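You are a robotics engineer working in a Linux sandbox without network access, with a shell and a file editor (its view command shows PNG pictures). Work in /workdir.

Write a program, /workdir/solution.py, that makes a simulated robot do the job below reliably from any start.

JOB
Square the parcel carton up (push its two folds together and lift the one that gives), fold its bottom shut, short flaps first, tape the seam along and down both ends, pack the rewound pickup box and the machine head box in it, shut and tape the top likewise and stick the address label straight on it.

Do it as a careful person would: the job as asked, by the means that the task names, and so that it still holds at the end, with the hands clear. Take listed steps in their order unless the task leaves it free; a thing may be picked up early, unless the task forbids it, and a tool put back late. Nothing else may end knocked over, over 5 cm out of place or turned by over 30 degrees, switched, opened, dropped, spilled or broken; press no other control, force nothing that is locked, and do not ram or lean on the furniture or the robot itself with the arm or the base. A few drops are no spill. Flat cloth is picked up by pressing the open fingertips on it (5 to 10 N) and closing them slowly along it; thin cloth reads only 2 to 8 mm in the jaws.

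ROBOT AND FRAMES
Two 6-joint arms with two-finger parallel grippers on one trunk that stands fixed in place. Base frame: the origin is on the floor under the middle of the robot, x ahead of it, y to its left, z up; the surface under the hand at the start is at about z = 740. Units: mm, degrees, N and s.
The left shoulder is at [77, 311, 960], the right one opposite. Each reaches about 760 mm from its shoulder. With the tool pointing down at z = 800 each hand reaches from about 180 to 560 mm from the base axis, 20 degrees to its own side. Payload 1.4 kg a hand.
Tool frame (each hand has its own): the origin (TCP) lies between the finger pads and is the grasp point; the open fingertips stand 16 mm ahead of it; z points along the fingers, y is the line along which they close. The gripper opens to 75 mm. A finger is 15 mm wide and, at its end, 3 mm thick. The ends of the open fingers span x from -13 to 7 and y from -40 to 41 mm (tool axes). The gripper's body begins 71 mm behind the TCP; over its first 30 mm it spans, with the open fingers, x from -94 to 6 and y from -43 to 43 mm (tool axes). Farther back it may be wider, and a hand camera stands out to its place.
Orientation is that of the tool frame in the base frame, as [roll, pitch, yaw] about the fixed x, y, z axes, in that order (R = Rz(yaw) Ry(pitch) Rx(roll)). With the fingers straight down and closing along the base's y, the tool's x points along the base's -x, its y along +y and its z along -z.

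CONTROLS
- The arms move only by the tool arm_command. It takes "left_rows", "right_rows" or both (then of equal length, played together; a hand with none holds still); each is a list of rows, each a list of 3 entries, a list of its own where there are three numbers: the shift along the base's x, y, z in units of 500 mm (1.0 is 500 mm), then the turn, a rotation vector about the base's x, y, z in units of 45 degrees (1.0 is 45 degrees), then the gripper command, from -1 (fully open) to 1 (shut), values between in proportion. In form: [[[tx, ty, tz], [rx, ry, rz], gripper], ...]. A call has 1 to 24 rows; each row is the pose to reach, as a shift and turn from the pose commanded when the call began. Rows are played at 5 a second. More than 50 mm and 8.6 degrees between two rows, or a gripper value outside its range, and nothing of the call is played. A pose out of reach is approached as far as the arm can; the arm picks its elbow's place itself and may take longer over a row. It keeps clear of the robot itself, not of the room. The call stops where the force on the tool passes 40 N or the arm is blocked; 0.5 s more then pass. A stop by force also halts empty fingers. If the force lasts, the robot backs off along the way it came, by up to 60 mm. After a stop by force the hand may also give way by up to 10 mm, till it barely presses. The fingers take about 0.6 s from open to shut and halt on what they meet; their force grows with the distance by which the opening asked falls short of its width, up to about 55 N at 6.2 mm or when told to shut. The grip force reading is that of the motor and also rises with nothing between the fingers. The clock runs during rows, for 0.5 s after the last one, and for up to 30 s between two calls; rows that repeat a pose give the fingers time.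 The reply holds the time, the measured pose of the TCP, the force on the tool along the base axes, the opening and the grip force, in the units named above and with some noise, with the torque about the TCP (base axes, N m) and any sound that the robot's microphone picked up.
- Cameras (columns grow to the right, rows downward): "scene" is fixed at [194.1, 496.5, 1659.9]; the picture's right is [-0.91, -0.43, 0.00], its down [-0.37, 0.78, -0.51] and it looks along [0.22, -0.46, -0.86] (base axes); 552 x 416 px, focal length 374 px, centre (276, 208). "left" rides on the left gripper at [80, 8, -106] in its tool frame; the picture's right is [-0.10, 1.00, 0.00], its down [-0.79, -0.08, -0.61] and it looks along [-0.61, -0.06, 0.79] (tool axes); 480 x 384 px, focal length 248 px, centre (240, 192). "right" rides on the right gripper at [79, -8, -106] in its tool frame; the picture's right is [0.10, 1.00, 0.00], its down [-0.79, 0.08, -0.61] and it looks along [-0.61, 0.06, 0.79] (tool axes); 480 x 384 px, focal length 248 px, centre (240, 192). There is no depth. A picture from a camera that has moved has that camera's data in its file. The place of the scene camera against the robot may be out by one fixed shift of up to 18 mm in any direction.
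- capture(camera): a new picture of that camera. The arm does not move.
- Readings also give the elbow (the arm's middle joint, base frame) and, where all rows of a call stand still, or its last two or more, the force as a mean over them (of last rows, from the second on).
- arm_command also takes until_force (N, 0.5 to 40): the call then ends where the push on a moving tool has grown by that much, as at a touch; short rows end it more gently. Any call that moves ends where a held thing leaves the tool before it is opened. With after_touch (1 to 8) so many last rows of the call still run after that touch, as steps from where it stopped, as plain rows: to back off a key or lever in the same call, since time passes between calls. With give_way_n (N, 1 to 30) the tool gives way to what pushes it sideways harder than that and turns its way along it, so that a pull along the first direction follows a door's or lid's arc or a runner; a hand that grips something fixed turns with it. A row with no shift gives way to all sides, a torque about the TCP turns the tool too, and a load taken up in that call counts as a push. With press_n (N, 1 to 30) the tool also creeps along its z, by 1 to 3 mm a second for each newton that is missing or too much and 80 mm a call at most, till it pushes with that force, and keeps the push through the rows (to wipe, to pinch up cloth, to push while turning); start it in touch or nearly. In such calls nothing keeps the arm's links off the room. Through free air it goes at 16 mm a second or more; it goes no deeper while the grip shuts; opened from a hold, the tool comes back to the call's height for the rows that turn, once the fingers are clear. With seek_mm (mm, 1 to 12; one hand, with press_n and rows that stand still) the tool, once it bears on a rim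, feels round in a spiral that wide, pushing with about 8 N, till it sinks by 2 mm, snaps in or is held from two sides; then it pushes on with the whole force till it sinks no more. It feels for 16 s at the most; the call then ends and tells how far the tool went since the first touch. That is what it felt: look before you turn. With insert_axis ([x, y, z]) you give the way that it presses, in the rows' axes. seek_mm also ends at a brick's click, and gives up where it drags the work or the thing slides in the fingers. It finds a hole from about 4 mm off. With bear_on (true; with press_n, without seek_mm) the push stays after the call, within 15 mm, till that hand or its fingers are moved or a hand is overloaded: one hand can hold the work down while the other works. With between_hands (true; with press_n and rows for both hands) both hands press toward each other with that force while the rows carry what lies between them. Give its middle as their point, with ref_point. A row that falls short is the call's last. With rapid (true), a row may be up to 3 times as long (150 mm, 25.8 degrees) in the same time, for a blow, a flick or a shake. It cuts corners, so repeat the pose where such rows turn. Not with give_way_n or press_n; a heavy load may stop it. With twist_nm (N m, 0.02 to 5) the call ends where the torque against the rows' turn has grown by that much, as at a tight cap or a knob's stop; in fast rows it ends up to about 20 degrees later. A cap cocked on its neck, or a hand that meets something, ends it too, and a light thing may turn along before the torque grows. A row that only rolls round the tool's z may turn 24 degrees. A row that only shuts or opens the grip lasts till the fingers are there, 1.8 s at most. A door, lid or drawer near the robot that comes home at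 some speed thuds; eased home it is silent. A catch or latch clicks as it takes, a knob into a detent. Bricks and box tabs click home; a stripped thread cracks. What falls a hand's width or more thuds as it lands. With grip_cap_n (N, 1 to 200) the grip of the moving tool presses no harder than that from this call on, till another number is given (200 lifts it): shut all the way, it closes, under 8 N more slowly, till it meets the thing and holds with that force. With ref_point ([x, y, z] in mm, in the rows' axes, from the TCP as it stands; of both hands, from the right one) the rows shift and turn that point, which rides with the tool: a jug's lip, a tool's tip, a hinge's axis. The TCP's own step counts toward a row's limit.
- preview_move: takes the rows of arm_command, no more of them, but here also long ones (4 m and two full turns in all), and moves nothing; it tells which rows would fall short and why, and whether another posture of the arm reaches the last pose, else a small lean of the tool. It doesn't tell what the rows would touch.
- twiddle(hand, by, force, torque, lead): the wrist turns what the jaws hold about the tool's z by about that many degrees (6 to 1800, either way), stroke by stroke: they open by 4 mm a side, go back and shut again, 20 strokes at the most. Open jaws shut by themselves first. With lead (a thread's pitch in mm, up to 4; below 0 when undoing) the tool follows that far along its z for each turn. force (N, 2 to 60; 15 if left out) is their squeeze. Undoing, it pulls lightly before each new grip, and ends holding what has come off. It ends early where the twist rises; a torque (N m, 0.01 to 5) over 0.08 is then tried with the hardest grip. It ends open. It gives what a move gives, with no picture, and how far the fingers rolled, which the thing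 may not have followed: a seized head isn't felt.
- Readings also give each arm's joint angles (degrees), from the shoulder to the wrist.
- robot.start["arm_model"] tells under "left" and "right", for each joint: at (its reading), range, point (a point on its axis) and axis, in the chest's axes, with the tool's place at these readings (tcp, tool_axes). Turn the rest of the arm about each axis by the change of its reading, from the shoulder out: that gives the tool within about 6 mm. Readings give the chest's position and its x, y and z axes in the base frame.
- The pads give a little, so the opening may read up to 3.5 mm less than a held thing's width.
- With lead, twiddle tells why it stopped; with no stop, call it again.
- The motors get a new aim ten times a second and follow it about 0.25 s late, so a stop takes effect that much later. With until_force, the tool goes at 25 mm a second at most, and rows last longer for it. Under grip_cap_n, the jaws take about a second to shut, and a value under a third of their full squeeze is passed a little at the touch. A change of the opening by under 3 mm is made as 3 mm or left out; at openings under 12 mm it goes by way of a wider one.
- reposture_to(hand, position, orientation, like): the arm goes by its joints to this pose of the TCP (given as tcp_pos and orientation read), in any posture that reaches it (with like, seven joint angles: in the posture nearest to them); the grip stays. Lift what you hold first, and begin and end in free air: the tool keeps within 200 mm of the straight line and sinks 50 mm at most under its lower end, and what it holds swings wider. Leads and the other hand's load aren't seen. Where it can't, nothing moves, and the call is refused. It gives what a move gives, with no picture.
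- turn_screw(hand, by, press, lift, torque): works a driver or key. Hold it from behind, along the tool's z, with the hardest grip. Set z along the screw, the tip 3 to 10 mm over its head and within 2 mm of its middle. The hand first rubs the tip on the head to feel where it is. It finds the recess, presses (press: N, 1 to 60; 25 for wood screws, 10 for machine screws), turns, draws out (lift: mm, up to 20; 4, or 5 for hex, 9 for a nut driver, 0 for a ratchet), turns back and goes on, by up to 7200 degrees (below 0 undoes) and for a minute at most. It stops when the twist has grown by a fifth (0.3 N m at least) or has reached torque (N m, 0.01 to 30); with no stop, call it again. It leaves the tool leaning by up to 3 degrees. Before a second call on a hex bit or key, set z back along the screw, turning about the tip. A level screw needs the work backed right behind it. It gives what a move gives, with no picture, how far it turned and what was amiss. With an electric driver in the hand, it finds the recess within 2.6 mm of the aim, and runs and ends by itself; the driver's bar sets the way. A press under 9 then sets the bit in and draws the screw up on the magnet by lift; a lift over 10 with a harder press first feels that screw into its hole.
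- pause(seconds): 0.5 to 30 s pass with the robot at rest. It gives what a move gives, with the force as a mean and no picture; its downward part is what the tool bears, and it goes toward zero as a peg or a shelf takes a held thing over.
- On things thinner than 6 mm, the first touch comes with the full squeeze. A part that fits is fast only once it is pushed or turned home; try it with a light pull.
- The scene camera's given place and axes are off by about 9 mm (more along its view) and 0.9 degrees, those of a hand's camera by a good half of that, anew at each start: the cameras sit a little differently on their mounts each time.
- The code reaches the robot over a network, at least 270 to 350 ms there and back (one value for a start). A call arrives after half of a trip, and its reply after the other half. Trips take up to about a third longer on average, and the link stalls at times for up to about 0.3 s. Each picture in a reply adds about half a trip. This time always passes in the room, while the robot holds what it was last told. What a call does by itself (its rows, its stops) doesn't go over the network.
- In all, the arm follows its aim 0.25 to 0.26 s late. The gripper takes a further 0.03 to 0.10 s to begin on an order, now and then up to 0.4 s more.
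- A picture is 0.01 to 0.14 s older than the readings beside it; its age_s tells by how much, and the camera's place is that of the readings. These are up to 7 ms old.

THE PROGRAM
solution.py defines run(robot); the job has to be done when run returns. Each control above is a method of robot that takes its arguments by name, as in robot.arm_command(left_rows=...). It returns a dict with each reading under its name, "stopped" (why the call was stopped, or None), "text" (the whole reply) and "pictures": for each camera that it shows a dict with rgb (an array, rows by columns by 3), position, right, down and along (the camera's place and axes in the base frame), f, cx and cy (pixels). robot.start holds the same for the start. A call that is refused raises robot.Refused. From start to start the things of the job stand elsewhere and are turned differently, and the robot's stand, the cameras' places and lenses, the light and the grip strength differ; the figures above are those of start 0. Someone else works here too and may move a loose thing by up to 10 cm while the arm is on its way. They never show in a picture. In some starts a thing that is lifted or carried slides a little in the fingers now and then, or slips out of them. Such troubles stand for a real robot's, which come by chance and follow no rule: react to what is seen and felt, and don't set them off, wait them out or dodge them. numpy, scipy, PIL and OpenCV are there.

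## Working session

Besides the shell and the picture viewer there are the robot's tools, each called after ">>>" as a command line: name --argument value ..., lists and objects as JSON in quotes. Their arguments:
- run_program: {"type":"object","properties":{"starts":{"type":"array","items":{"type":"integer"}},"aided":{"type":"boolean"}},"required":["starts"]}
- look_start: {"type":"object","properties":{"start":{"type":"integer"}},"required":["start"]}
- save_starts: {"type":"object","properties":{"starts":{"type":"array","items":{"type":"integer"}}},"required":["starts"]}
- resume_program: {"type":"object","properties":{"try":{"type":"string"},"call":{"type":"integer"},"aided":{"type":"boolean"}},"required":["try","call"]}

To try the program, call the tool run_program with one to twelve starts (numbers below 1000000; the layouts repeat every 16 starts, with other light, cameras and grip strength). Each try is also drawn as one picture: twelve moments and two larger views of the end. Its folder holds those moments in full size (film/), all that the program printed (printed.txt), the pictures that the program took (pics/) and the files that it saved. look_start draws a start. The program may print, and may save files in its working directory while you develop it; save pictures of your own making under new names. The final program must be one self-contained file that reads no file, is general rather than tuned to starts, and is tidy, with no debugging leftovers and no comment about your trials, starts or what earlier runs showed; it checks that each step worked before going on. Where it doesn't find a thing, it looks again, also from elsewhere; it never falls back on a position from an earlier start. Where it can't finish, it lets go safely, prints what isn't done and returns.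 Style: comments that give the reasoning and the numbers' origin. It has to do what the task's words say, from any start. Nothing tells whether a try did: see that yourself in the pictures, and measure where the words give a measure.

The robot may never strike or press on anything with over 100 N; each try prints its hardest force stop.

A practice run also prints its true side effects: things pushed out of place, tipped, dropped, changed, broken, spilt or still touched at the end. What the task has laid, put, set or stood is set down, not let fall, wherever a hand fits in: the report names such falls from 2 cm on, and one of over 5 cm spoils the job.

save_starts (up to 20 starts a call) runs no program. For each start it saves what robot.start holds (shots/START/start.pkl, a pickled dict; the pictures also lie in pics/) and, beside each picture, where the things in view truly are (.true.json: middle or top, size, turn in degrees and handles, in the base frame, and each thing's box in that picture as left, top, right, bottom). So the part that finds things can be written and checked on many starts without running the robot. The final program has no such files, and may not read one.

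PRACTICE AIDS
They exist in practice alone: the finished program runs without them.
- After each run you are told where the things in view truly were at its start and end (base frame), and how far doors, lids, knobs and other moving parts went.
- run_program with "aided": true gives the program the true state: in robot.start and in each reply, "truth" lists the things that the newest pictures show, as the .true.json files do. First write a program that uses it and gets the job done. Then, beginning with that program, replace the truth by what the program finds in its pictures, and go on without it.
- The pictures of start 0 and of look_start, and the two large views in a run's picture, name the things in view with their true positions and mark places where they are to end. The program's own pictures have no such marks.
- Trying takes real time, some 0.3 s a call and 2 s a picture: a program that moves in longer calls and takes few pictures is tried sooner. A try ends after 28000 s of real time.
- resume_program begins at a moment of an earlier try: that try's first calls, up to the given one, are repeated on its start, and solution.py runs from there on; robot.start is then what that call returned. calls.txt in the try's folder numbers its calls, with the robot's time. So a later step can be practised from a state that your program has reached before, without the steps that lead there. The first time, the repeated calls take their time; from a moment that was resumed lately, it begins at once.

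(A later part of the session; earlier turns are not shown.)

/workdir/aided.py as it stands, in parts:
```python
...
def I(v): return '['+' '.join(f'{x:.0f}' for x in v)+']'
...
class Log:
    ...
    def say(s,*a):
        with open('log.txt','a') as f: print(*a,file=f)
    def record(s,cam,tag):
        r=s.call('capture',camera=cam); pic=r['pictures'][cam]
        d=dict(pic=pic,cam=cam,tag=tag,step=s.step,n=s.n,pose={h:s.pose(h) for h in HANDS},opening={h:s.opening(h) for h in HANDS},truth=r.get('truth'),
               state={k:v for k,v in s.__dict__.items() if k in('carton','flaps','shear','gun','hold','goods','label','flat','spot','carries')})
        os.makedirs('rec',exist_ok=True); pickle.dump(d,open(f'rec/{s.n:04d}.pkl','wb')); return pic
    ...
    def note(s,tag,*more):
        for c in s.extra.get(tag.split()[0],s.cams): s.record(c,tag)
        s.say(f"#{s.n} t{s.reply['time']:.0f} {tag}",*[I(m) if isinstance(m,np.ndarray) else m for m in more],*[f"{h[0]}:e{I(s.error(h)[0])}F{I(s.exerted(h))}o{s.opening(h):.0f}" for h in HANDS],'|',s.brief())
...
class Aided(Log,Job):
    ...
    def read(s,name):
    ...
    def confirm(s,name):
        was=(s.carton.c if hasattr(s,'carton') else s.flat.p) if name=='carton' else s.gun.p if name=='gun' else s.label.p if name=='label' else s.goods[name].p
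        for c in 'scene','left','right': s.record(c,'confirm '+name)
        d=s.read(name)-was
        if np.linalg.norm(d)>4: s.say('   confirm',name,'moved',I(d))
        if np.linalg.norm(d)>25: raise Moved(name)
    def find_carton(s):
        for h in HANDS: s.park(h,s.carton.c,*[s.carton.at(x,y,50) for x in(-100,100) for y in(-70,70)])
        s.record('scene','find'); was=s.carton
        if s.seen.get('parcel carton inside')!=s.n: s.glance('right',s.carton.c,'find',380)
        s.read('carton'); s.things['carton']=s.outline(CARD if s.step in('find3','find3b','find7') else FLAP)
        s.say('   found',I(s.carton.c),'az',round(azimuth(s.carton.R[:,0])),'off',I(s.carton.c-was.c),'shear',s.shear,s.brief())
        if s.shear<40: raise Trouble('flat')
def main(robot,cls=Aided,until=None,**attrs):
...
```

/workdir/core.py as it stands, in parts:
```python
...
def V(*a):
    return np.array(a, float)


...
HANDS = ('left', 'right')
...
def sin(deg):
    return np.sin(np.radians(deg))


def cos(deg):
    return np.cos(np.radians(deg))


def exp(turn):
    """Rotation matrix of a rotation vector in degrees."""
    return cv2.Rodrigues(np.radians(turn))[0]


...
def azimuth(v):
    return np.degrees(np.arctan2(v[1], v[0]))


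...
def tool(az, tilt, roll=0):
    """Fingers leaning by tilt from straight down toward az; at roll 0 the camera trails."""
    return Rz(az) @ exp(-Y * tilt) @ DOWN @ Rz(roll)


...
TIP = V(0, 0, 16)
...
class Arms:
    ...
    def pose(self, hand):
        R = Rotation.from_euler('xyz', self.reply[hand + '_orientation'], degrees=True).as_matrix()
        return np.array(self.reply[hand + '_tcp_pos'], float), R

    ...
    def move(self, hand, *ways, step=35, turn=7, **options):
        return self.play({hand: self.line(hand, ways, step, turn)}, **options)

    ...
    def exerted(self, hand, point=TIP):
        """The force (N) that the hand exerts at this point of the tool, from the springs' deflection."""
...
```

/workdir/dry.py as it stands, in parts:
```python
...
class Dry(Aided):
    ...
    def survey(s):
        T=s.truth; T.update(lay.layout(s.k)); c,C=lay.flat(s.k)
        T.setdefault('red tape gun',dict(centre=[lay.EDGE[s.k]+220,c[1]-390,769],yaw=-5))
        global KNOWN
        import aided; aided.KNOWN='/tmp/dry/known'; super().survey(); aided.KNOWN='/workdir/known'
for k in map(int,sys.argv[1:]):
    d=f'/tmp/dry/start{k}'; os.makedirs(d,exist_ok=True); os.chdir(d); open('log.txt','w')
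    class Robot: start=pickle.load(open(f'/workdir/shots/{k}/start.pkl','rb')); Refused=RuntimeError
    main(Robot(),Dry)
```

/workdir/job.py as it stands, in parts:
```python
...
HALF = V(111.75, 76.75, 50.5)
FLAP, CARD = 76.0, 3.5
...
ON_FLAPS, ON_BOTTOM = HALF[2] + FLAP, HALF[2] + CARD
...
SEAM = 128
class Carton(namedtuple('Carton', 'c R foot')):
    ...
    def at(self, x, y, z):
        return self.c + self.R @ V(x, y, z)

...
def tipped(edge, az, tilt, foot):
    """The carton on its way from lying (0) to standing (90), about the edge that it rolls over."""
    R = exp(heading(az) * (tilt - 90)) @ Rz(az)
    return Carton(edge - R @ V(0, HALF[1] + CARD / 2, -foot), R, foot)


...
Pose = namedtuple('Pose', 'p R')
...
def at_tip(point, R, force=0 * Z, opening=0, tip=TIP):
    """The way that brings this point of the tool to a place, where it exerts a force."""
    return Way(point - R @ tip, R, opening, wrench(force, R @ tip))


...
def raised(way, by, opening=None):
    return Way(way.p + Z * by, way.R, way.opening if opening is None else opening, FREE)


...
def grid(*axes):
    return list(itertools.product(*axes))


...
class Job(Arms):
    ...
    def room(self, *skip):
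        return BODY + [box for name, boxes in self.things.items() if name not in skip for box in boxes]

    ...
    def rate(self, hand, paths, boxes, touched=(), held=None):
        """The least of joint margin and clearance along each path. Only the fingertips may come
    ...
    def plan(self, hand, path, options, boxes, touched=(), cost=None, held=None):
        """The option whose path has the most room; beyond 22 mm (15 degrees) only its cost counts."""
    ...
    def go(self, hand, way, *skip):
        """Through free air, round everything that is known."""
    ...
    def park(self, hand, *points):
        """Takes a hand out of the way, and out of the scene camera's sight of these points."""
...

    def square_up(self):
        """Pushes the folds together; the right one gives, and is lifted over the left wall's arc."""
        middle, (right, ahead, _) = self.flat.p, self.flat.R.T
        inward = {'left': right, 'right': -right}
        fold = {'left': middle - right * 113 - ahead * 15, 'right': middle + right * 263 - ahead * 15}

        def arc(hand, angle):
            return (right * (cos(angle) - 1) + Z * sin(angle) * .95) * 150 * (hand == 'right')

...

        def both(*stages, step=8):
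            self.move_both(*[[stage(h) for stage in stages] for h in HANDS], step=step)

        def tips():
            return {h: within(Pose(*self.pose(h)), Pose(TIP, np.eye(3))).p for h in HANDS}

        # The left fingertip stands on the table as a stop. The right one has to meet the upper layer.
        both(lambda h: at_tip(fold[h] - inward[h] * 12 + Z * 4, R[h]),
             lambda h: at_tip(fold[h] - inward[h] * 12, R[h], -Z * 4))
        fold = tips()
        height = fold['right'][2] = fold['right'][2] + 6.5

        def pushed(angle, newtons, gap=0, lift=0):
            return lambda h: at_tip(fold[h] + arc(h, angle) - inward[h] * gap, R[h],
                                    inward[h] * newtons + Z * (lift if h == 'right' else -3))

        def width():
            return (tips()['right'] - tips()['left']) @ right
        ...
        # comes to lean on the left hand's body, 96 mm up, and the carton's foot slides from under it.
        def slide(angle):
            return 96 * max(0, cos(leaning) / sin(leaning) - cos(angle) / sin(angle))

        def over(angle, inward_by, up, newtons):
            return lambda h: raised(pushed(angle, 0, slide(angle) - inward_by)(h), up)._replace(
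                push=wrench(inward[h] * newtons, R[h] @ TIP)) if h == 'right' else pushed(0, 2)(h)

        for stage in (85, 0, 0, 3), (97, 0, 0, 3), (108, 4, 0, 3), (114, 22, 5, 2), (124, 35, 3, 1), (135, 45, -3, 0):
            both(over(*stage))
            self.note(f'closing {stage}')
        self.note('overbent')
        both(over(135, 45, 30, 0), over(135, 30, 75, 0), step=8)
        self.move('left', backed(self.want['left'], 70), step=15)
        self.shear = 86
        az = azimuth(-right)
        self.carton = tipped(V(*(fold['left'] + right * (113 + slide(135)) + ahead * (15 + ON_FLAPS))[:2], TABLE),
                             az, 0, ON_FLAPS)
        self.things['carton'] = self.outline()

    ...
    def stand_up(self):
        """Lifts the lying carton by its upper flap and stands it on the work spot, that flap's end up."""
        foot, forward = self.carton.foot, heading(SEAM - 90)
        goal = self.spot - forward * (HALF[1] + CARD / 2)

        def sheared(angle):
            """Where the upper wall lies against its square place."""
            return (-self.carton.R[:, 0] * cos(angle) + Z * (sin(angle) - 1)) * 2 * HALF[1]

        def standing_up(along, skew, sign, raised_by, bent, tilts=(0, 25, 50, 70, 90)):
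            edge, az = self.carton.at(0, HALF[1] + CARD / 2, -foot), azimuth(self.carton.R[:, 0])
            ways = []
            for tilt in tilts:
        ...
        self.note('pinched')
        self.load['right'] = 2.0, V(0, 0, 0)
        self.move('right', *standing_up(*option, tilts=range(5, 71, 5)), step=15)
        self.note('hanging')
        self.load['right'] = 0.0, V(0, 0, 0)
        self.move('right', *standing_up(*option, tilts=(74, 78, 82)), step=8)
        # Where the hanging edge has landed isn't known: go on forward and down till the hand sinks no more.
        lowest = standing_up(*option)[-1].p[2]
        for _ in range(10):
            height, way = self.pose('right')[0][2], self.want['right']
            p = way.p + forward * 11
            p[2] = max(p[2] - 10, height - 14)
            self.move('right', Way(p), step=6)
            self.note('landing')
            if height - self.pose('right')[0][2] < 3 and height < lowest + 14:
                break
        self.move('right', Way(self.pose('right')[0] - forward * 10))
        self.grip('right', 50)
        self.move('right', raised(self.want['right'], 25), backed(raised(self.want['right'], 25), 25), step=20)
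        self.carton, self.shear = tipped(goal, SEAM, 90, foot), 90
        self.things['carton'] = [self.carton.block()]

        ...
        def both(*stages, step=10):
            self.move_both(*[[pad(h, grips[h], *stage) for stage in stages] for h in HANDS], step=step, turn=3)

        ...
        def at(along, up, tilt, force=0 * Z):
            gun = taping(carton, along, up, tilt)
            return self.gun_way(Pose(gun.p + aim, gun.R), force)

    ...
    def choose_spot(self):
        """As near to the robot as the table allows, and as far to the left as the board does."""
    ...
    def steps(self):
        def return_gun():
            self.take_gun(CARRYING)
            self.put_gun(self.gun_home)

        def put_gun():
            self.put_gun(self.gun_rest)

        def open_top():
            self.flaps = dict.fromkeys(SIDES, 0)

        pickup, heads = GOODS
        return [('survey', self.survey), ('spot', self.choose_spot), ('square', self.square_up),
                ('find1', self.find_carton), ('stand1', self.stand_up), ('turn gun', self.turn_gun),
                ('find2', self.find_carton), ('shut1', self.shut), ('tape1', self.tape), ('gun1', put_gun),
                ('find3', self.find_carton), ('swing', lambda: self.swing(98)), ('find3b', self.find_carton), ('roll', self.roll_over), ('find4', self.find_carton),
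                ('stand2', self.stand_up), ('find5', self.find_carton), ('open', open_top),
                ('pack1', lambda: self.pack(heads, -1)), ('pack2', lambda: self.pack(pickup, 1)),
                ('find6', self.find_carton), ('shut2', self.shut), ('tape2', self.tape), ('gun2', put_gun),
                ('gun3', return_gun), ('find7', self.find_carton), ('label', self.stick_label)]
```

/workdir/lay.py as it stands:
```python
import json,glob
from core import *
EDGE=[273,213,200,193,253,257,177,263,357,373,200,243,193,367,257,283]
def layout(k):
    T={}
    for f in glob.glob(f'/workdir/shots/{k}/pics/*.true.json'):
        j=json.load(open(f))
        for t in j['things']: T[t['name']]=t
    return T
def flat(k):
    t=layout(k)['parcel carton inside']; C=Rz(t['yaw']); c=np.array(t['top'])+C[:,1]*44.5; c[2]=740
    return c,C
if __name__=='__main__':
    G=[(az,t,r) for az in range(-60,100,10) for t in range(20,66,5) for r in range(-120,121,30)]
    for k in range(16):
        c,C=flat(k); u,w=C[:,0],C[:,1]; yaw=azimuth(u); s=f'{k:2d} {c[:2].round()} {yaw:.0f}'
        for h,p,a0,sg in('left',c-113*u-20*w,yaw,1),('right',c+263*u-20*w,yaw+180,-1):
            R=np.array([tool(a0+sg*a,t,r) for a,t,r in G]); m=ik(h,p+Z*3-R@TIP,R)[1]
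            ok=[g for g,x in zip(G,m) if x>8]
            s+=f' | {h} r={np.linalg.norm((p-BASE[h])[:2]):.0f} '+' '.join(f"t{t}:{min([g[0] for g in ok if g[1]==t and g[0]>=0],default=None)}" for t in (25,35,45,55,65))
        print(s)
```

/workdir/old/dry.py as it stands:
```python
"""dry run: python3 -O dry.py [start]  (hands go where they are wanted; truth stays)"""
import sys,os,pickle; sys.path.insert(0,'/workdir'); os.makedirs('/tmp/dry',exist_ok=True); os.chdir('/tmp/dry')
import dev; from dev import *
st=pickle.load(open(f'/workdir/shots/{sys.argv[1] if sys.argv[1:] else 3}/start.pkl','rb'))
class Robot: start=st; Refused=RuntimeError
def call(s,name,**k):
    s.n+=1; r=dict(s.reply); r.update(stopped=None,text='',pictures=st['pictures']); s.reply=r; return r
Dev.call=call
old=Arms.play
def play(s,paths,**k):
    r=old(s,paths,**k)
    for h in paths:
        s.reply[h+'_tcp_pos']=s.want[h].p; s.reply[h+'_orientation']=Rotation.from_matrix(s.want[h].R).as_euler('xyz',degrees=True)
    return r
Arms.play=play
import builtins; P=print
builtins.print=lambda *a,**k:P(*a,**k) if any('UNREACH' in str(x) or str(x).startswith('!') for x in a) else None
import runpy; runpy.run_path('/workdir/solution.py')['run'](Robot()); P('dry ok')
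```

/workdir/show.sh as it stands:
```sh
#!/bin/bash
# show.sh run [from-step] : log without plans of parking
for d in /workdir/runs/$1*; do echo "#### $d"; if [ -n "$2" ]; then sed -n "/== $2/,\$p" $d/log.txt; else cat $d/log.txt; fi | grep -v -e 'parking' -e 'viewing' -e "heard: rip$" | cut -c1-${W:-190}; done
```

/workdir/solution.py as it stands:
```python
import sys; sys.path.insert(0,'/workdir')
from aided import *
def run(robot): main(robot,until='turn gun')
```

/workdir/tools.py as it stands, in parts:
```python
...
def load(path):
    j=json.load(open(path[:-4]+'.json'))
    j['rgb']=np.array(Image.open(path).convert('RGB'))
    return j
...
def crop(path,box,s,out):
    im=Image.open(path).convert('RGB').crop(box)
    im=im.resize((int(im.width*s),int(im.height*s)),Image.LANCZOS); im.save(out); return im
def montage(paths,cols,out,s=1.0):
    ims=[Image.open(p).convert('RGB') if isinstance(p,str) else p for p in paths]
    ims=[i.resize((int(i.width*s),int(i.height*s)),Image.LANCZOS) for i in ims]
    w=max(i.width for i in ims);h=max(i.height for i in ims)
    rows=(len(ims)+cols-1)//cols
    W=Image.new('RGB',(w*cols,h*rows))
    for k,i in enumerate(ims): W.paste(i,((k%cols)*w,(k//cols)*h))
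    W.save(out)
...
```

```bash
cd /workdir; ./show.sh 067_start0 square | grep -E 'closing [0-9-]' | head -20; python3 - <<'E'
import pickle,numpy as np,glob
from PIL import Image
from tools import montage
f=sorted(glob.glob('runs/067_start0/rec/*.pkl'))
ims=[]
for x in f:
    d=pickle.load(open(x,'rb'))
    if d['step']=='square' and (d['tag'] in('pushed',) or d['tag'].startswith('confirm') and d['cam']!='right'): ims.append(Image.fromarray(d['pic']['rgb']))
montage([i.resize((480,370)) for i in ims],3,'v/a.png',1)
E
```

```text
#26 t47 closing 9 -0.0 l:e[0 1 4]F[1 -1 -5]o0 r:e[-2 -0 -2]F[0 -0 0]o0 |  in[478 -128 818] y-108 t0
#27 t48 closing 9 -0.9 l:e[0 1 4]F[1 -1 -5]o0 r:e[-1 -1 -3]F[0 -0 1]o0 |  in[478 -127 818] y-108 t0
#28 t50 closing 7 0.2 l:e[0 1 3]F[1 -1 -5]o0 r:e[-2 -2 -3]F[0 0 0]o0 |  in[482 -121 818] y-109 t0
#29 t51 closing 8 1.6 l:e[0 1 3]F[1 -1 -5]o0 r:e[-2 -2 -1]F[1 0 -0]o0 |  in[486 -113 818] y-110 t0
#30 t53 closing 9 0.5 l:e[0 1 3]F[1 -1 -5]o0 r:e[-1 -2 -1]F[0 0 -0]o0 |  in[490 -105 819] y-110 t0
#31 t54 closing 8 -0.8 l:e[0 1 3]F[1 -1 -5]o0 r:e[-2 -2 -2]F[0 0 0]o0 |  in[494 -99 820] y-111 t1
#32 t56 closing 6 -0.7 l:e[0 1 3]F[1 -1 -5]o0 r:e[-1 -4 -2]F[0 1 -0]o0 |  in[499 -94 819] y-110 t0
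#33 t57 closing 7 0.1 l:e[0 1 3]F[1 -1 -5]o0 r:e[-2 -5 -2]F[1 1 -0]o0 |  in[508 -90 819] y-106 t0
#34 t59 closing 311 1.2 l:e[-21 -16 -9]F[0 -1 -1]o0 r:e[2 -1 -1]F[1 3 1]o0 |  in[510 -90 819] y-105 t0
#35 t61 closing 256 3.0 l:e[-38 -38 -4]F[0 -1 -1]o0 r:e[6 -1 1]F[1 7 0]o0 |  in[511 -89 820] y-105 t0
#36 t63 closing 189 6.9 l:e[-37 -47 8]F[0 -1 -1]o0 r:e[19 -2 7]F[1 11 -1]o0 | lW=3 in[517 -86 820] y-102 t0
#37 t66 closing 124 6.7 l:e[-34 -47 15]F[0 -1 -1]o0 r:e[29 -6 12]F[-0 13 -1]o0 | lW=4 in[521 -84 818] y-100 t0
```

View /workdir/v/a.png

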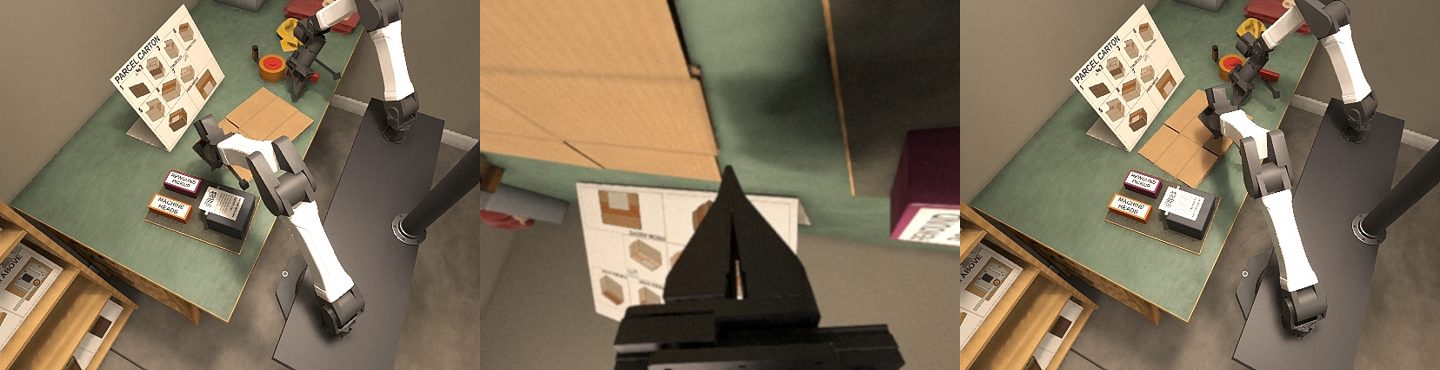

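```bash
cd /workdir; python3 - <<'E'
s=open('dry.py').read()
s=s.replace("for k in map(int,sys.argv[1:]):\n    d=f'/tmp/dry/start{k}'","def setup(k):\n    d=f'/tmp/dry/start{k}'").replace("    main(Robot(),Dry)","    return Robot()\ndef surveyed(k):\n    b=Dry(setup(k)); b.glance=lambda *a,**k:None; b.park=lambda *a:None; b.survey(); del b.park; b.choose_spot(); return b\nif __name__=='__main__':\n    for k in map(int,sys.argv[1:]): main(setup(k),Dry)")
open('dry.py','w').write(s)
E
cat > t.py <<'E'
from dry import *
for k in range(16):
    b=surveyed(k); middle,(right,ahead,_)=b.flat.p,b.flat.R.T
    out=[]
    for hand,inw,x in(('left',right,-113),('right',-right,263)):
        def path(tilt,skew,roll,off):
            R=tool(azimuth(inw),tilt,roll)@exp(Y*skew); f=middle+right*x+ahead*off+Z*2
            arc=lambda a:(right*(cos(a)-1)+Z*sin(a)*.95)*150*(hand=='right')
            return [at_tip(f+by,R) for by in(-inw*12,0,arc(45),arc(90),arc(125))]
        for lim in (12,24):
            O=grid((6,12,18,24,30,36),range(-lim,lim+1,6),(90,-90),(-35,-15,10,35)); sc=b.rate(hand,[path(*o) for o in O],b.room('carton'))
            i=np.argmax(np.minimum(sc,18)-np.array([(36-o[0])/6+abs(o[1])/6+abs(o[3])/30 for o in O])); out.append(f'{O[i]} {sc[i]:.0f}')
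    print(k,I(middle[:2]),round(azimuth(right)),*out,'gun' if 'red tape gun' in lay.layout(k) else '',sep=' | ')
E
python3 t.py
```

```text
0 | [520 -142] | -108 | (18, -12, -90, -35) 0 | (6, -24, -90, -15) 16 | (36, 0, 90, -35) 29 | (36, 0, 90, -35) 29 | 
1 | [400 -219] | -83 | (12, -6, -90, 35) 20 | (12, -6, -90, 35) 20 | (12, 0, 90, 10) 20 | (12, 0, 90, 10) 20 | 
2 | [431 -222] | -125 | (36, -12, -90, -35) -16 | (18, -24, -90, -35) 23 | (36, 0, 90, 10) 21 | (36, 0, 90, 10) 21 | 
3 | [375 -42] | -99 | (30, 0, -90, 10) 19 | (30, 0, -90, 10) 19 | (30, 0, 90, -35) 19 | (30, 0, 90, -35) 19 | gun
4 | [458 -96] | -78 | (18, 0, -90, 10) 19 | (18, 0, -90, 10) 19 | (30, -12, 90, 35) -2 | (30, -12, 90, 35) -2 | gun
5 | [462 -134] | -86 | (18, 0, -90, 10) 19 | (18, 0, -90, 10) 19 | (12, 0, 90, -15) 19 | (12, 0, 90, -15) 19 | 
6 | [381 -53] | -95 | (36, 0, -90, 10) 17 | (36, 0, -90, 10) 17 | (12, 0, 90, 10) 18 | (12, 0, 90, 10) 18 | 
7 | [463 -60] | -76 | (36, 0, -90, 10) 38 | (36, 0, -90, 10) 38 | (12, 0, 90, -35) 19 | (12, 0, 90, -35) 19 | 
8 | [553 -251] | -112 | (36, -12, -90, -35) -60 | (36, -24, -90, -35) -20 | (36, 0, 90, -15) 20 | (36, 0, 90, -15) 20 | 
9 | [550 -177] | -94 | (30, -12, -90, -35) 16 | (30, -18, -90, -15) 18 | (30, -12, 90, -35) 18 | (30, -12, 90, -35) 18 | 
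10 | [404 -72] | -86 | (6, 0, -90, 10) 20 | (6, 0, -90, 10) 20 | (12, 0, 90, 10) 20 | (12, 0, 90, 10) 20 | 
11 | [462 -127] | -110 | (6, -12, -90, -15) 8 | (6, -24, -90, 35) 14 | (36, 0, 90, -15) 23 | (36, 0, 90, -15) 23 | 
12 | [388 -240] | -90 | (18, -6, -90, -35) 20 | (18, -6, -90, -35) 20 | (12, 0, 90, 10) 20 | (12, 0, 90, 10) 20 | gun
13 | [492 -21] | -90 | (6, -12, -90, -35) 8 | (6, -24, -90, -35) 14 | (36, 0, 90, -35) 20 | (36, 0, 90, -35) 20 | 
14 | [409 -158] | -106 | (6, -12, -90, 10) 15 | (6, -12, -90, 10) 15 | (36, 0, 90, -15) 18 | (36, 0, 90, -15) 18 | 
15 | [468 -90] | -68 | (36, 0, -90, -15) 23 | (36, 0, -90, -15) 23 | (6, -6, 90, -35) 18 | (6, -6, 90, -35) 18 | 
```

```bash
cd /workdir; python3 - <<'E'
s=open('job.py').read()
a=s.index("    def square_up(self):")
b=s.index("        def both(*stages, step=8):")
s=s[:a]+'''    def fold_push(self, hand, nearer=0):
        """How a fingertip may push a fold of the flat carton: the path, its options and their cost."""
        right, ahead, _ = self.flat.R.T
        inward, fold = (right, -113) if hand == 'left' else (-right, 263)

        def pushing(tilt, skew, roll, off):
            R = tool(azimuth(inward), tilt, roll) @ exp(Y * skew)
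            point = self.flat.p + right * fold + ahead * (off - nearer) + Z * 2
            return [at_tip(point + by, R, inward * newtons) for by, newtons in
                    [(-inward * 12, 0), (0, 16), *[(self.arc(hand, angle), 3) for angle in (45, 90, 125)]]]

        def cost(tilt, skew, roll, off):
            return (36 - tilt) / 5 + abs(skew) / 4 + abs(off) / 30

        return pushing, grid(range(6, 37, 6), range(-18, 19, 6), (90, -90), (-30, -10, 10, 30)), cost

    def arc(self, hand, angle):
        """Where the right fold has got to once the walls stand at this angle; the left one stays."""
        return (self.flat.R[:, 0] * (cos(angle) - 1) + Z * sin(angle) * .95) * 150 * (hand == 'right')

    def draw_near(self):
        """Pulls the flat carton toward the robot by its far edge, if its folds are hard to get at."""
        right, ahead, _ = self.flat.R.T

        def ease(nearer):
            merits = []
            for hand in HANDS:
                path, options, cost = self.fold_push(hand, nearer)
                score = self.rate(hand, [path(*o) for o in options], self.room('carton'))
                merits.append((np.minimum(score, 18) - [cost(*o) / 2 for o in options]).max())
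            return min(merits) - nearer / 30 - 3 * (nearer > 0)

        limit = self.flat.p[0] - max(self.edge + 80, 390)
        nearer = max([0, *range(40, int(limit), 25)], key=ease)
        if not nearer:
            return False

        def pulling(tilt, roll):
            edge = self.flat.p + right * 75 + ahead * ON_FLAPS
            return [at_tip(edge + ahead * out + Z * up, tool(azimuth(ahead), tilt, roll), -Z * newtons, 75)
                    for out, up, newtons in [(30, 40, 0), (30, 4, 0), (28, 0, 2), (12 - nearer, 0, 1),
                                             (30 - nearer, 40, 0)]]

        ways = pulling(*self.plan('right', pulling, grid(range(0, 41, 8), (0, 180)), self.room('carton'),
                                  cost=lambda tilt, roll: tilt / 8))
        self.go('right', ways[0])
        self.move('right', *ways, step=12)
        self.flat = Pose(self.flat.p - ahead * nearer, self.flat.R)
        return True

    def square_up(self):
        """Pushes the folds together; the right one gives, and is lifted over the left wall's arc."""
        right, ahead, _ = self.flat.R.T
        inward, R, fold, arc = {'left': right, 'right': -right}, {}, {}, self.arc
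        for hand in HANDS:
            pushing, options, cost = self.fold_push(hand)
            option = self.plan(hand, pushing, options, self.room('carton'), cost=cost)
            way = pushing(*option)[0]
            R[hand], fold[hand] = way.R, way.p + way.R @ TIP
            self.go(hand, raised(way, 45))
            if hand == 'left':
                leaning, off = 64 + option[0], option[3]  # at this angle the rising wall meets the hand's body
        self.confirm('carton')

'''+s[b:]
s=s.replace("""        both(lambda h: at_tip(fold[h] - inward[h] * 12 + Z * 4, R[h]),
             lambda h: at_tip(fold[h] - inward[h] * 12, R[h], -Z * 4))
""","""        both(lambda h: at_tip(fold[h] + Z * 2, R[h]), lambda h: at_tip(fold[h] - Z * 2, R[h], -Z * 4))
        self.note(f'closing {tips()["left"][2]:.0f} {tips()["right"][2]:.0f}')
""")
s=s.replace("""        for stage in (85, 0, 0, 3), (97, 0, 0, 3), (108, 4, 0, 3), (114, 22, 5, 2), (124, 35, 3, 1), (135, 45, -3, 0):
            both(over(*stage))
            self.note(f'closing {stage}')
        self.note('overbent')
        both(over(135, 45, 30, 0), over(135, 30, 75, 0), step=8)
""","""        both(over(85, 0, 0, 3), over(97, 0, 0, 3), over(108, 4, 0, 3))
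        for stage in (114, 18, 3, 2), (120, 26, 3, 2), (125, 32, 3, 1), (130, 38, 2, 1):
            both(over(*stage))
            self.note(f'closing {stage}')
            if stage[0] > 114 and np.linalg.norm(self.exerted('right')) > 7:
                break
        self.note('overbent')
        both(over(stage[0], 0, 30, 0), over(stage[0], -20, 75, 0), step=8)
""")
s=s.replace("right * (113 + slide(135)) + ahead * (15 + ON_FLAPS)","right * (113 + .6 * slide(135)) + ahead * (ON_FLAPS - off)")
s=s.replace("""        goal = self.spot - forward * (HALF[1] + CARD / 2)
""","""        # It hangs less steeply than it is held, and so lands some 35 mm beyond the aim.
        goal = self.spot - forward * (HALF[1] + CARD / 2 + 35)
""").replace("tipped(goal, SEAM, 90, foot), 90","tipped(goal + forward * 35, SEAM, 90, foot), 90")
s=s.replace("""        for _ in range(10):
            height, way = self.pose('right')[0][2], self.want['right']
            p = way.p + forward * 11
            p[2] = max(p[2] - 10, height - 14)""","""        for _ in range(14):
            height, way = self.pose('right')[0][2], self.want['right']
            p = way.p + forward * 13
            p[2] = max(p[2] - 12, height - 15)""")
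s=s.replace("('spot', self.choose_spot), ('square', self.square_up),","('spot', self.choose_spot),\n                ('near', lambda: self.draw_near() and self.find_flat()), ('square', self.square_up),")
open('job.py','w').write(s)
s=open('aided.py').read()
s=s.replace("    def find_carton(s):","""    def find_flat(s):
        for h in HANDS: s.park(h,*[s.flat.p+s.flat.R@V(x,y,0) for x in(-113,75,263) for y in(-126,126)])
        s.record('scene','flat'); was=s.flat; s.read('carton'); s.say('   flat',I(s.flat.p),'off',I(s.flat.p-was.p),round(azimuth(s.flat.R[:,0])))
    def find_carton(s):""")
open('aided.py','w').write(s)
E
sed -i "s/until='turn gun'/until=None/" solution.py; python3 -c "import job"
```

```text
(no output)
```

>>> resume_program --try "runs/067_start3" --call 79 --aided true

```text
start 3: the program ran to its end; ended at 460 s after 147 calls; force stops 0; side effects: none; picture: runs/068_start3/film.png
truly, at the start (base frame, mm): parcel carton middle [375.0, -42.0, 742.0], turned -99.0 degrees; rewound pickup box middle [441.0, 300.0, 772.0], turned 10.0 degrees; parcel carton inside top [331.0, -35.0, 818.0], turned -99.0 degrees; machine head box middle [458.0, 211.0, 769.0], turned 10.0 degrees; address label middle [602.0, 283.0, 827.0], turned -80.0 degrees; parcel carton front bottom flap middle [288.0, -28.0, 742.0], turned to 0.0 degrees (shut 90.0, open 0.0); parcel carton left bottom flap middle [297.0, 6.0, 748.0], turned to 0.0 degrees (shut 90.0, open 0.0); parcel carton left wall middle [381.0, -7.0, 748.0], turned to 2.0 degrees (shut 90.0, open 0.0); parcel carton back bottom flap middle [264.0, -176.0, 751.0], turned to 0.0 degrees (shut 90.0, open 0.0); parcel carton back wall middle [352.0, -190.0, 751.0],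 turned to 178.0 degrees (shut 90.0, open 0.0); parcel carton front top flap middle [463.0, -56.0, 742.0], turned to 0.0 degrees (shut 90.0, open 0.0); parcel carton left top flap middle [465.0, -20.0, 748.0], turned to 0.0 degrees (shut 90.0, open 0.0); parcel carton back top flap middle [439.0, -204.0, 751.0], turned to 0.0 degrees (shut 90.0, open 0.0); olive work board middle [536.0, 271.0, 746.0], turned -80.0 degrees; label feeder middle [628.0, 288.0, 789.0], turned -80.0 degrees; red tape gun middle [434.0, -450.0, 769.0], turned -22.0 degrees
truly, at the end (base frame, mm): parcel carton middle [505.0, -261.0, 742.0], turned -27.0 degrees; rewound pickup box middle [441.0, 300.0, 772.0], turned 10.0 degrees; parcel carton inside top [485.0, -301.0, 818.0], turned -27.0 degrees; machine head box middle [458.0, 211.0, 769.0], turned 10.0 degrees; address label middle [602.0, 283.0, 827.0], turned -80.0 degrees; parcel carton left bottom flap middle [374.0, -290.0, 818.0], turned to 0.5 degrees (shut 90.0, open 0.0); parcel carton left wall middle [412.0, -214.0, 818.0], turned to 84.1 degrees (shut 90.0, open 0.0); parcel carton back bottom flap middle [479.0, -347.0, 895.0], turned to -0.5 degrees (shut 90.0, open 0.0); parcel carton back wall middle [519.0, -268.0, 895.0], turned to 95.9 degrees (shut 90.0, open 0.0); parcel carton left top flap middle [451.0, -139.0, 818.0], turned to 0.2 degrees (shut 90.0, open 0.0); parcel carton front bottom flap middle [466.0, -339.0, 753.0], turned to 17.4 degrees (shut 90.0, open 0.0); parcel carton back top flap middle [559.0, -189.0, 894.0], turned to 0.8 degrees (shut 90.0, open 0.0); red tape gun middle [393.0, -478.0, 769.0], turned 30.0 degrees; parcel carton right bottom flap middle [574.0, -391.0, 818.0], turned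 to -1.1 degrees (shut 90.0, open 0.0); parcel carton front top flap middle [545.0, -182.0, 743.0], turned to 1.3 degrees (shut 90.0, open 0.0); carton leaflet middle [764.0, -181.0, 873.0], turned -96.0 degrees
truly, parts that move: parcel carton front bottom flap turns from 90 (shut) to 0 (open) degrees: 0 at the start, -2.4 to 37.1 on the way, 17.4 at the end; parcel carton left bottom flap turns from 90 (shut) to 0 (open) degrees: 0 at the start, -15.8 to 7.3 on the way, 0.5 at the end; parcel carton left wall turns from 90 (shut) to 0 (open) degrees: 2 at the start, 2 to 135 on the way, 84.1 at the end; parcel carton back bottom flap turns from 90 (shut) to 0 (open) degrees: 0 at the start, -18.2 to 18.8 on the way, -0.5 at the end; parcel carton back wall turns from 90 (shut) to 0 (open) degrees: 178 at the start, 45 to 178 on the way, 95.9 at the end; parcel carton front top flap turns from 90 (shut) to 0 (open) degrees: 0 at the start, -1.2 to 11.2 on the way, 1.3 at the end; parcel carton left top flap turns from 90 (shut) to 0 (open) degrees: 0 at the start, 0 to 0.5 on the way, 0.2 at the end; parcel carton back top flap turns from 90 (shut) to 0 (open) degrees: 0 at the start, -0.7 to 7.9 on the way, 0.8 at the end
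failed in roll
```

```bash
cd /workdir; ./show.sh 068 | head -100
```

```text
#### /workdir/runs/068_start3
resumed /workdir/runs/067_start3/ck_turn_gun_79_t138.40.pkl
== turn gun call 79 t138 real 0
   plan right turning (-20, -80, 30) 28
#89 t156 gun taken l:e[-1 -0 1]F[0 0 -1]o75 r:e[-1 0 -3]F[-0 0 2]o22 | lW=83 in[422 -96 911] y-47 t90
#95 t166 gun put l:e[-1 -0 1]F[0 0 -1]o75 r:e[-1 2 -4]F[-0 0 2]o60 | lW=83 in[422 -96 911] y-47 t90
== find2 call 95 t166 real 55
   found [422 -96 866] az 133 off [47 64 0] shear 83.0 lW=83 in[422 -96 911] y-47 t90
== shut1 call 100 t173 real 65
   plan right holding (-70, -15, 1) 15
#110 t187 holding l:e[-1 -0 1]F[0 0 -1]o75 r:e[-0 0 1]F[1 -0 -4]o2 | lW=83 in[425 -94 911] y-47 t90
   plan left folding (0, 50, -90, 0) 11
#115 t203 folded left l:e[-10 13 -17]F[0 -1 -1]o0 r:e[-0 -2 2]F[1 -1 -4]o2 | lW=51 in[423 -95 911] y-47 t90
   plan left corner (-75, 1) 32
#123 t218 corner l:e[-9 7 -23]F[2 -2 -2]o0 r:e[-1 -1 1]F[1 -0 -4]o2 | lW=71 in[423 -96 914] y-47 t88
   plan right folding (-60, 30, -30, 0) 22
#130 t237 folded right l:e[-12 8 -31]F[0 -0 -0]o0 r:e[0 -8 -2]F[1 1 -2]o0 | lW=71 in[425 -95 911] y-47 t90
   plan right flattening (20, 0) 5
#135 t249 flattened l:e[-10 7 -28]F[0 -0 -0]o0 r:e[1 -3 -9]F[-1 0 -1]o0 | lW=71 in[426 -96 912] y-47 t90
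#139 t256 latched l:e[-6 7 -26]F[-1 0 0]o0 r:e[1 1 -5]F[0 -1 1]o0 | lW=71 in[426 -95 911] y-48 t90
   plan right folding (0, 50, 0, 0) 39
#144 t273 folded near l:e[-7 7 -29]F[-1 1 1]o0 r:e[26 20 49]F[3 0 -15]o0 | bT=8 fB=37 lB=-16 lW=62 in[458 -67 911] y-36 t90
   plan left folding (45, 50, -90, 0) 37
#154 t300 folded far l:e[2 10 14]F[-0 -5 -10]o0 r:e[-29 -17 -34]F[-0 0 -2]o0 | fB=21 fT=3 lB=-7 lW=64 in[484 -87 911] y-38 t90
#158 t308 shut l:e[-15 23 -30]F[1 -2 -4]o44 r:e[3 -0 -3]F[-1 -1 2]o0 | fB=18 lB=-3 lW=71 in[503 -83 911] y-37 t90
== tape1 call 158 t308 real 351
   confirm gun moved [2 -7 0]
#167 t324 gun taken l:e[-17 23 -32]F[1 -1 -4]o44 r:e[2 3 -1]F[-2 -1 1]o22 | fB=18 lB=-3 lW=72 in[503 -83 911] y-37 t90
#170 t334 roll [-173 -3 -49] l:e[-18 25 -34]F[1 -1 -4]o44 r:e[11 -11 8]F[-2 1 -0]o22 | fB=18 lB=-4 lW=71 in[499 -72 911] y-37 t90
#171 t336 roll [-160 -1 -48] l:e[-21 27 -37]F[4 -4 -8]o44 r:e[17 -22 10]F[-11 8 -1]o22 | fB=18 lB=-4 lW=70 rB=4 in[497 -72 912] y-38 t90
#172 t339 roll [-115 13 -23] l:e[-21 27 -37]F[3 -4 -7]o44 r:e[-5 -3 -9]F[-6 7 1]o22 | fB=18 lB=-4 lW=67 in[497 -65 911] y-35 t90
#173 t340 roll [-113 5 -2] l:e[-21 27 -38]F[2 -2 -4]o44 r:e[-4 2 -6]F[-2 2 1]o22 | fB=18 lB=-5 lW=66 in[498 -61 911] y-33 t90
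#174 t342 roll [-113 8 3] l:e[-22 27 -38]F[1 -2 -3]o44 r:e[1 -5 -8]F[-2 2 -1]o22 | fB=18 lB=-5 lW=66 in[497 -61 911] y-33 t90
#175 t343 roll [-94 34 -26] l:e[-22 27 -38]F[1 -1 -3]o44 r:e[-10 -6 -37]F[0 1 -1]o22 | fB=18 lB=-5 lW=66 in[497 -61 911] y-33 t90
#176 t347 roll [-15 49 -35] l:e[-21 25 -39]F[1 -1 -3]o44 r:e[-17 -6 -47]F[0 2 0]o22 | fB=18 lB=-4 lW=67 in[498 -63 911] y-32 t90
   plan left pressing (50, 62, -90, 50, -30) 31
#182 t360 held down l:e[-3 6 -7]F[-0 -1 -10]o0 r:e[-18 -4 -47]F[1 1 0]o22 | fB=18 lB=5 lW=100 in[563 -103 911] y-41 t90
#183 t363 roll [27 40 -35] l:e[-2 7 -8]F[0 -2 -10]o0 r:e[-17 -1 -44]F[-0 -0 0]o22 | fB=18 lB=5 lW=101 in[566 -105 911] y-41 t90
#184 t366 roll [60 32 -30] l:e[-2 7 -9]F[0 -2 -9]o0 r:e[-15 -1 -38]F[1 1 -0]o22 | fB=18 lB=5 lW=102 in[568 -106 911] y-41 t90
#185 t368 roll [94 19 -26] l:e[-2 7 -9]F[0 -2 -9]o0 r:e[-11 2 -32]F[-0 -0 0]o22 | fB=18 lB=6 lW=102 in[568 -106 911] y-41 t90
#186 t370 roll [122 11 -22] l:e[-2 7 -9]F[0 -2 -9]o0 r:e[-9 4 -27]F[0 0 0]o22 | fB=18 lB=6 lW=102 in[568 -106 911] y-41 t90
#187 t373 roll [130 -1 -4] l:e[-2 7 -9]F[-0 -1 -9]o0 r:e[2 -1 3]F[-0 0 0]o22 | fB=18 lB=6 lW=102 in[568 -106 911] y-41 t90
#188 t374 roll [68 35 16] l:e[-14 13 -15]F[-1 -1 -7]o0 r:e[14 -33 1]F[2 0 -1]o22 | fB=18 lB=6 lW=102 in[568 -106 911] y-41 t90
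#189 t377 roll [72 40 -44] l:e[-14 13 -15]F[-1 -1 -7]o0 r:e[12 -35 -6]F[1 0 -1]o22 | fB=18 lB=6 lW=102 in[568 -106 911] y-41 t90
#190 t379 roll [63 36 -44] l:e[-14 13 -15]F[-1 -1 -7]o0 r:e[15 -35 -4]F[-2 -0 0]o22 | fB=18 lB=6 lW=102 in[569 -106 911] y-41 t90
#191 t381 roll [58 35 -47] l:e[-14 13 -16]F[-1 -1 -7]o0 r:e[15 -37 -3]F[1 1 -0]o22 | fB=18 lB=6 lW=103 in[571 -107 911] y-41 t90
#192 t382 roll [54 30 -52] l:e[-14 13 -17]F[-1 -1 -6]o0 r:e[18 -37 -4]F[-1 1 1]o22 | fB=18 lB=5 lW=107 rB=-3 in[580 -111 911] y-41 t90
#193 t385 roll [154 0 -50] l:e[-3 15 -21]F[-1 -2 -7]o0 r:e[-0 -0 -0]F[0 -0 0]o22 | fB=18 lB=7 lW=110 rB=-4 in[589 -111 911] y-42 t90
#199 t397 taped l:e[-0 -2 -2]F[-0 0 1]o75 r:e[-2 2 0]F[0 -0 -0]o22 | fB=18 lW=90 in[629 -174 939] y-5 t90
== gun1 call 199 t397 real 563
#206 t415 gun put l:e[-1 -1 -2]F[-0 0 1]o75 r:e[1 -0 -4]F[-1 -0 2]o60 | fB=17 lW=84 in[485 -301 818] y-27 t0
== find3 call 206 t415 real 590
   found [485 -301 866] az 153 off [63 -205 0] shear 84.1 fB=17 lW=84 in[485 -301 818] y-27 t0
== swing call 212 t425 real 599
   plan right swinging (0, 30, 90) 47
== find3b call 217 t441 real 614
   found [485 -301 866] az 153 off [-79 -56 0] shear 84.1 fB=17 lW=84 in[485 -301 818] y-27 t0
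== roll call 222 t447 real 621
   plan left rolling (0, -90) -4
   plan right rolling (-30, -90) -116
                          ^^^^^^^^^^^^^^^^^^^^^^^^^^^^^^^^^^^^^^^^^^^^^^
  File "/workdir/job.py", line 183, in plan
    self.planned(hand, path, options[best], score[best])
    ~~~~~~~~~~~~^^^^^^^^^^^^^^^^^^^^^^^^^^^^^^^^^^^^^^^^
  File "/workdir/aided.py", line 33, in planned
    s.say('   plan',hand,path.__name__,tuple(int(x) for x in option),round(score)); super().planned(hand,path,option,score)
                                                                                    ~~~~~~~~~~~~~~~^^^^^^^^^^^^^^^^^^^^^^^^
  File "/workdir/job.py", line 188, in planned
    raise Trouble(f'the {hand} hand finds no room for {path.__name__}')
job.Trouble: the right hand finds no room for rolling
```

```bash
cd /workdir; cat > recs.py <<'E'
"""recs.py run n1 n2 ... [-c cols] [-s scale] [-b x0,y0,x1,y1]: montage of recorded pictures -> v/a.png; no numbers: list"""
import pickle,sys,glob
from PIL import Image,ImageDraw
from tools import montage
a=sys.argv[1:]; opt={'-c':'3','-s':'.9','-b':''}
for k in opt:
    if k in a: i=a.index(k); opt[k]=a[i+1]; del a[i:i+2]
ims=[]; run=None
if len(a)==1:
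    print(' '.join(f"{d['n']}{d['cam'][0]}:{d['tag']}" for d in (pickle.load(open(f,'rb')) for f in sorted(glob.glob(f'runs/{a[0]}*/rec/*.pkl'))))); sys.exit()
for x in a:
    if run is None or not x.isdigit(): run=x; continue
    d=pickle.load(open(glob.glob(f'runs/{run}*/rec/{int(x):04d}.pkl')[0],'rb')); im=Image.fromarray(d['pic']['rgb'])
    if opt['-b'] and d['cam']=='scene':
        im=im.crop(tuple(map(int,opt['-b'].split(',')))); im=im.resize((480,int(480*im.height/im.width)),Image.LANCZOS)
    ImageDraw.Draw(im).text((3,3),f"{x} {d['tag']}",fill=(255,255,0)); ims.append(im)
montage(ims,int(opt['-c']),'v/a.png',float(opt['-s']))
E
python3 recs.py 068; python3 recs.py 068 100 110 115 123 130 135 -b 130,100,500,400; sed -n 1,60p runs/047_start3/solution.py | cut -c1-220
```

```text
83s:confirm gun 84l:confirm gun 85r:confirm gun 89s:gun taken 95s:gun put 100s:find 104s:confirm carton 105l:confirm carton 106r:confirm carton 110s:holding 115s:folded left 123s:corner 130s:folded right 135s:flattened 139s:latched 144s:folded near 154s:folded far 158s:shut 161s:confirm gun 162l:confirm gun 163r:confirm gun 167s:gun taken 182s:held down 199s:taped 206s:gun put 212s:find 222s:find
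import sys; sys.path.insert(0,'/workdir')
from gun import *
def run(robot):
    b=Dev.restore(robot,'/workdir/runs/044_start3/state_45.pkl'); b.verbose=False; h='left'
    c,C=standing(b); yaw=azimuth(C[:,0]); CB=[Box(c,C,(230,160,253))]
    k='w+'; s=65; P=lambda a:corner_pinch(c,C,k,a,s)
    H=flap_point(c,C,k,0,0); ax=C[:,0]
    def L(a,M,F):
        q,R=P(a); w=wrench(-F*Z,H-q-C[:,0]*70); w[3:]+=ax*M
        return Way(q,R,None,w)
    k2='w-'; n=C@SIDES[k2][0]
    def W(th,F,r=64):
        R=tool(azimuth(-n),np.interp(th,[0,90],[58,25])); pt=R@TIP
        return Way(flap_point(c,C,k2,th,r,10,3)-pt,R,0,wrench(-F*(n*cos(th)+Z*sin(th)),pt))
    go(b,'right',*W(-25,0)[:2],0,CB)
    def both(*steps):
        l=L(45,.25,3); A=[]
        for th,F in steps:
            w=W(th,F); f=w.push[:3]*V(1,1,0); A.append((l._replace(push=l.push+wrench(-f,w.p+w.R@TIP-l.p)),w))
        b.play({'left':[a[0] for a in A],'right':[a[1] for a in A]}); print('L',b.error('left')[0],b.exerted('left'),end=' R '); say(b,'right',steps[-1])
    both((-15,0),(-8,0),(-2,0),(3,1.5),(8,3))
    both((12,4),(18,4.5)); both((24,4.5),(30,4.5)); both((38,4.5),(45,4.5))
    assert b.truth['parcel carton front bottom flap']['now']>25
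    both((52,5),(60,5),(68,5)); both((76,5),(84,5),(90,6),(90,8),(90,10)); b.save('near')
    b.move(h,Way(push=FREE)); b.move(h,L(25,0,0),turn=5); b.grip(h,40); w=b.want[h]; b.move(h,Way(w.p-w.R[:,2]*55),step=15); say(b,h,'let go')
    n=C@SIDES[k][0]; RL=tool(yaw,50); pl=RL@TIP
    WL=lambda th,F,r=60:Way(flap_point(c,C,k,th,r,60,3)-pl,RL,0,wrench(-F*(n*cos(th)+Z*sin(th)),pl))
    go(b,h,WL(-5,0,68).p,RL,0,[Box(c,C,(230,160,110)),flap_box(c,C,k,20)])
    b.move(h,WL(20,1),WL(35,3),WL(50,3.5),WL(65,4),WL(78,4.5),WL(90,5),step=8); say(b,h,'90'); b.save('both')
    top=c+Z*(H2+2)
    b.move(h,Way(top-C[:,0]*55-RL@V(6,0,16),RL,40,wrench(-7*Z,pl)),step=3); b.move(h,Way(push=wrench(-12*Z,pl))); say(b,h,'straddle')
    b.move('right',Way(push=FREE)); b.shift('right',V(-30,-30,60)); say(b,h,'alone'); b.save('shut')
    # gun
    h='right'; CB=[Box(c,C,(230,160,253))]
    o,G=gun_truth(b); gp,gR=gungrip(10,-70); p,R=o+G@gp,G@gR
    go(b,h,p-R[:,2]*55,R,60,CB); b.move(h,Way(p+R[:,2]*4),step=15); b.grip(h,0)
    b.load[h]=(GW,(COM-gp)@gR); b.shift(h,Z*25,step=10)
    G1=Rz(48); p1=V(325,-510,769)
    b.move(h,Way(p1+Z*25,G1@gR),step=15,turn=5); b.move(h,Way(p1),step=8); b.load[h]=(0,0*Z); b.move(h,Way(p1)); b.grip(h,60); b.shift(h,Z*70)
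    b.cap('scene'); b.cap('right'); print(b.truth['red tape gun'])
    o,G=gun_truth(b); gp,gR=gungrip(20,-55,True); p,R=o+G@gp,G@gR; print(ik(h,p,R)[0])
    go(b,h,p+Z*60,R,60,CB); b.cap('right'); b.move(h,Way(p+R[:,2]*4),step=15); b.grip(h,0)
    pp,RR=b.pose(h); b.gp,b.gR=G.T@(pp-o),G.T@RR; print(b.gp,gp)
    b.load[h]=(GW,(COM-gp)@gR); b.shift(h,Z*120,step=15); say(b,h,'gun'); b.cap('right'); print(b.truth['red tape gun']); b.save('gun')
```

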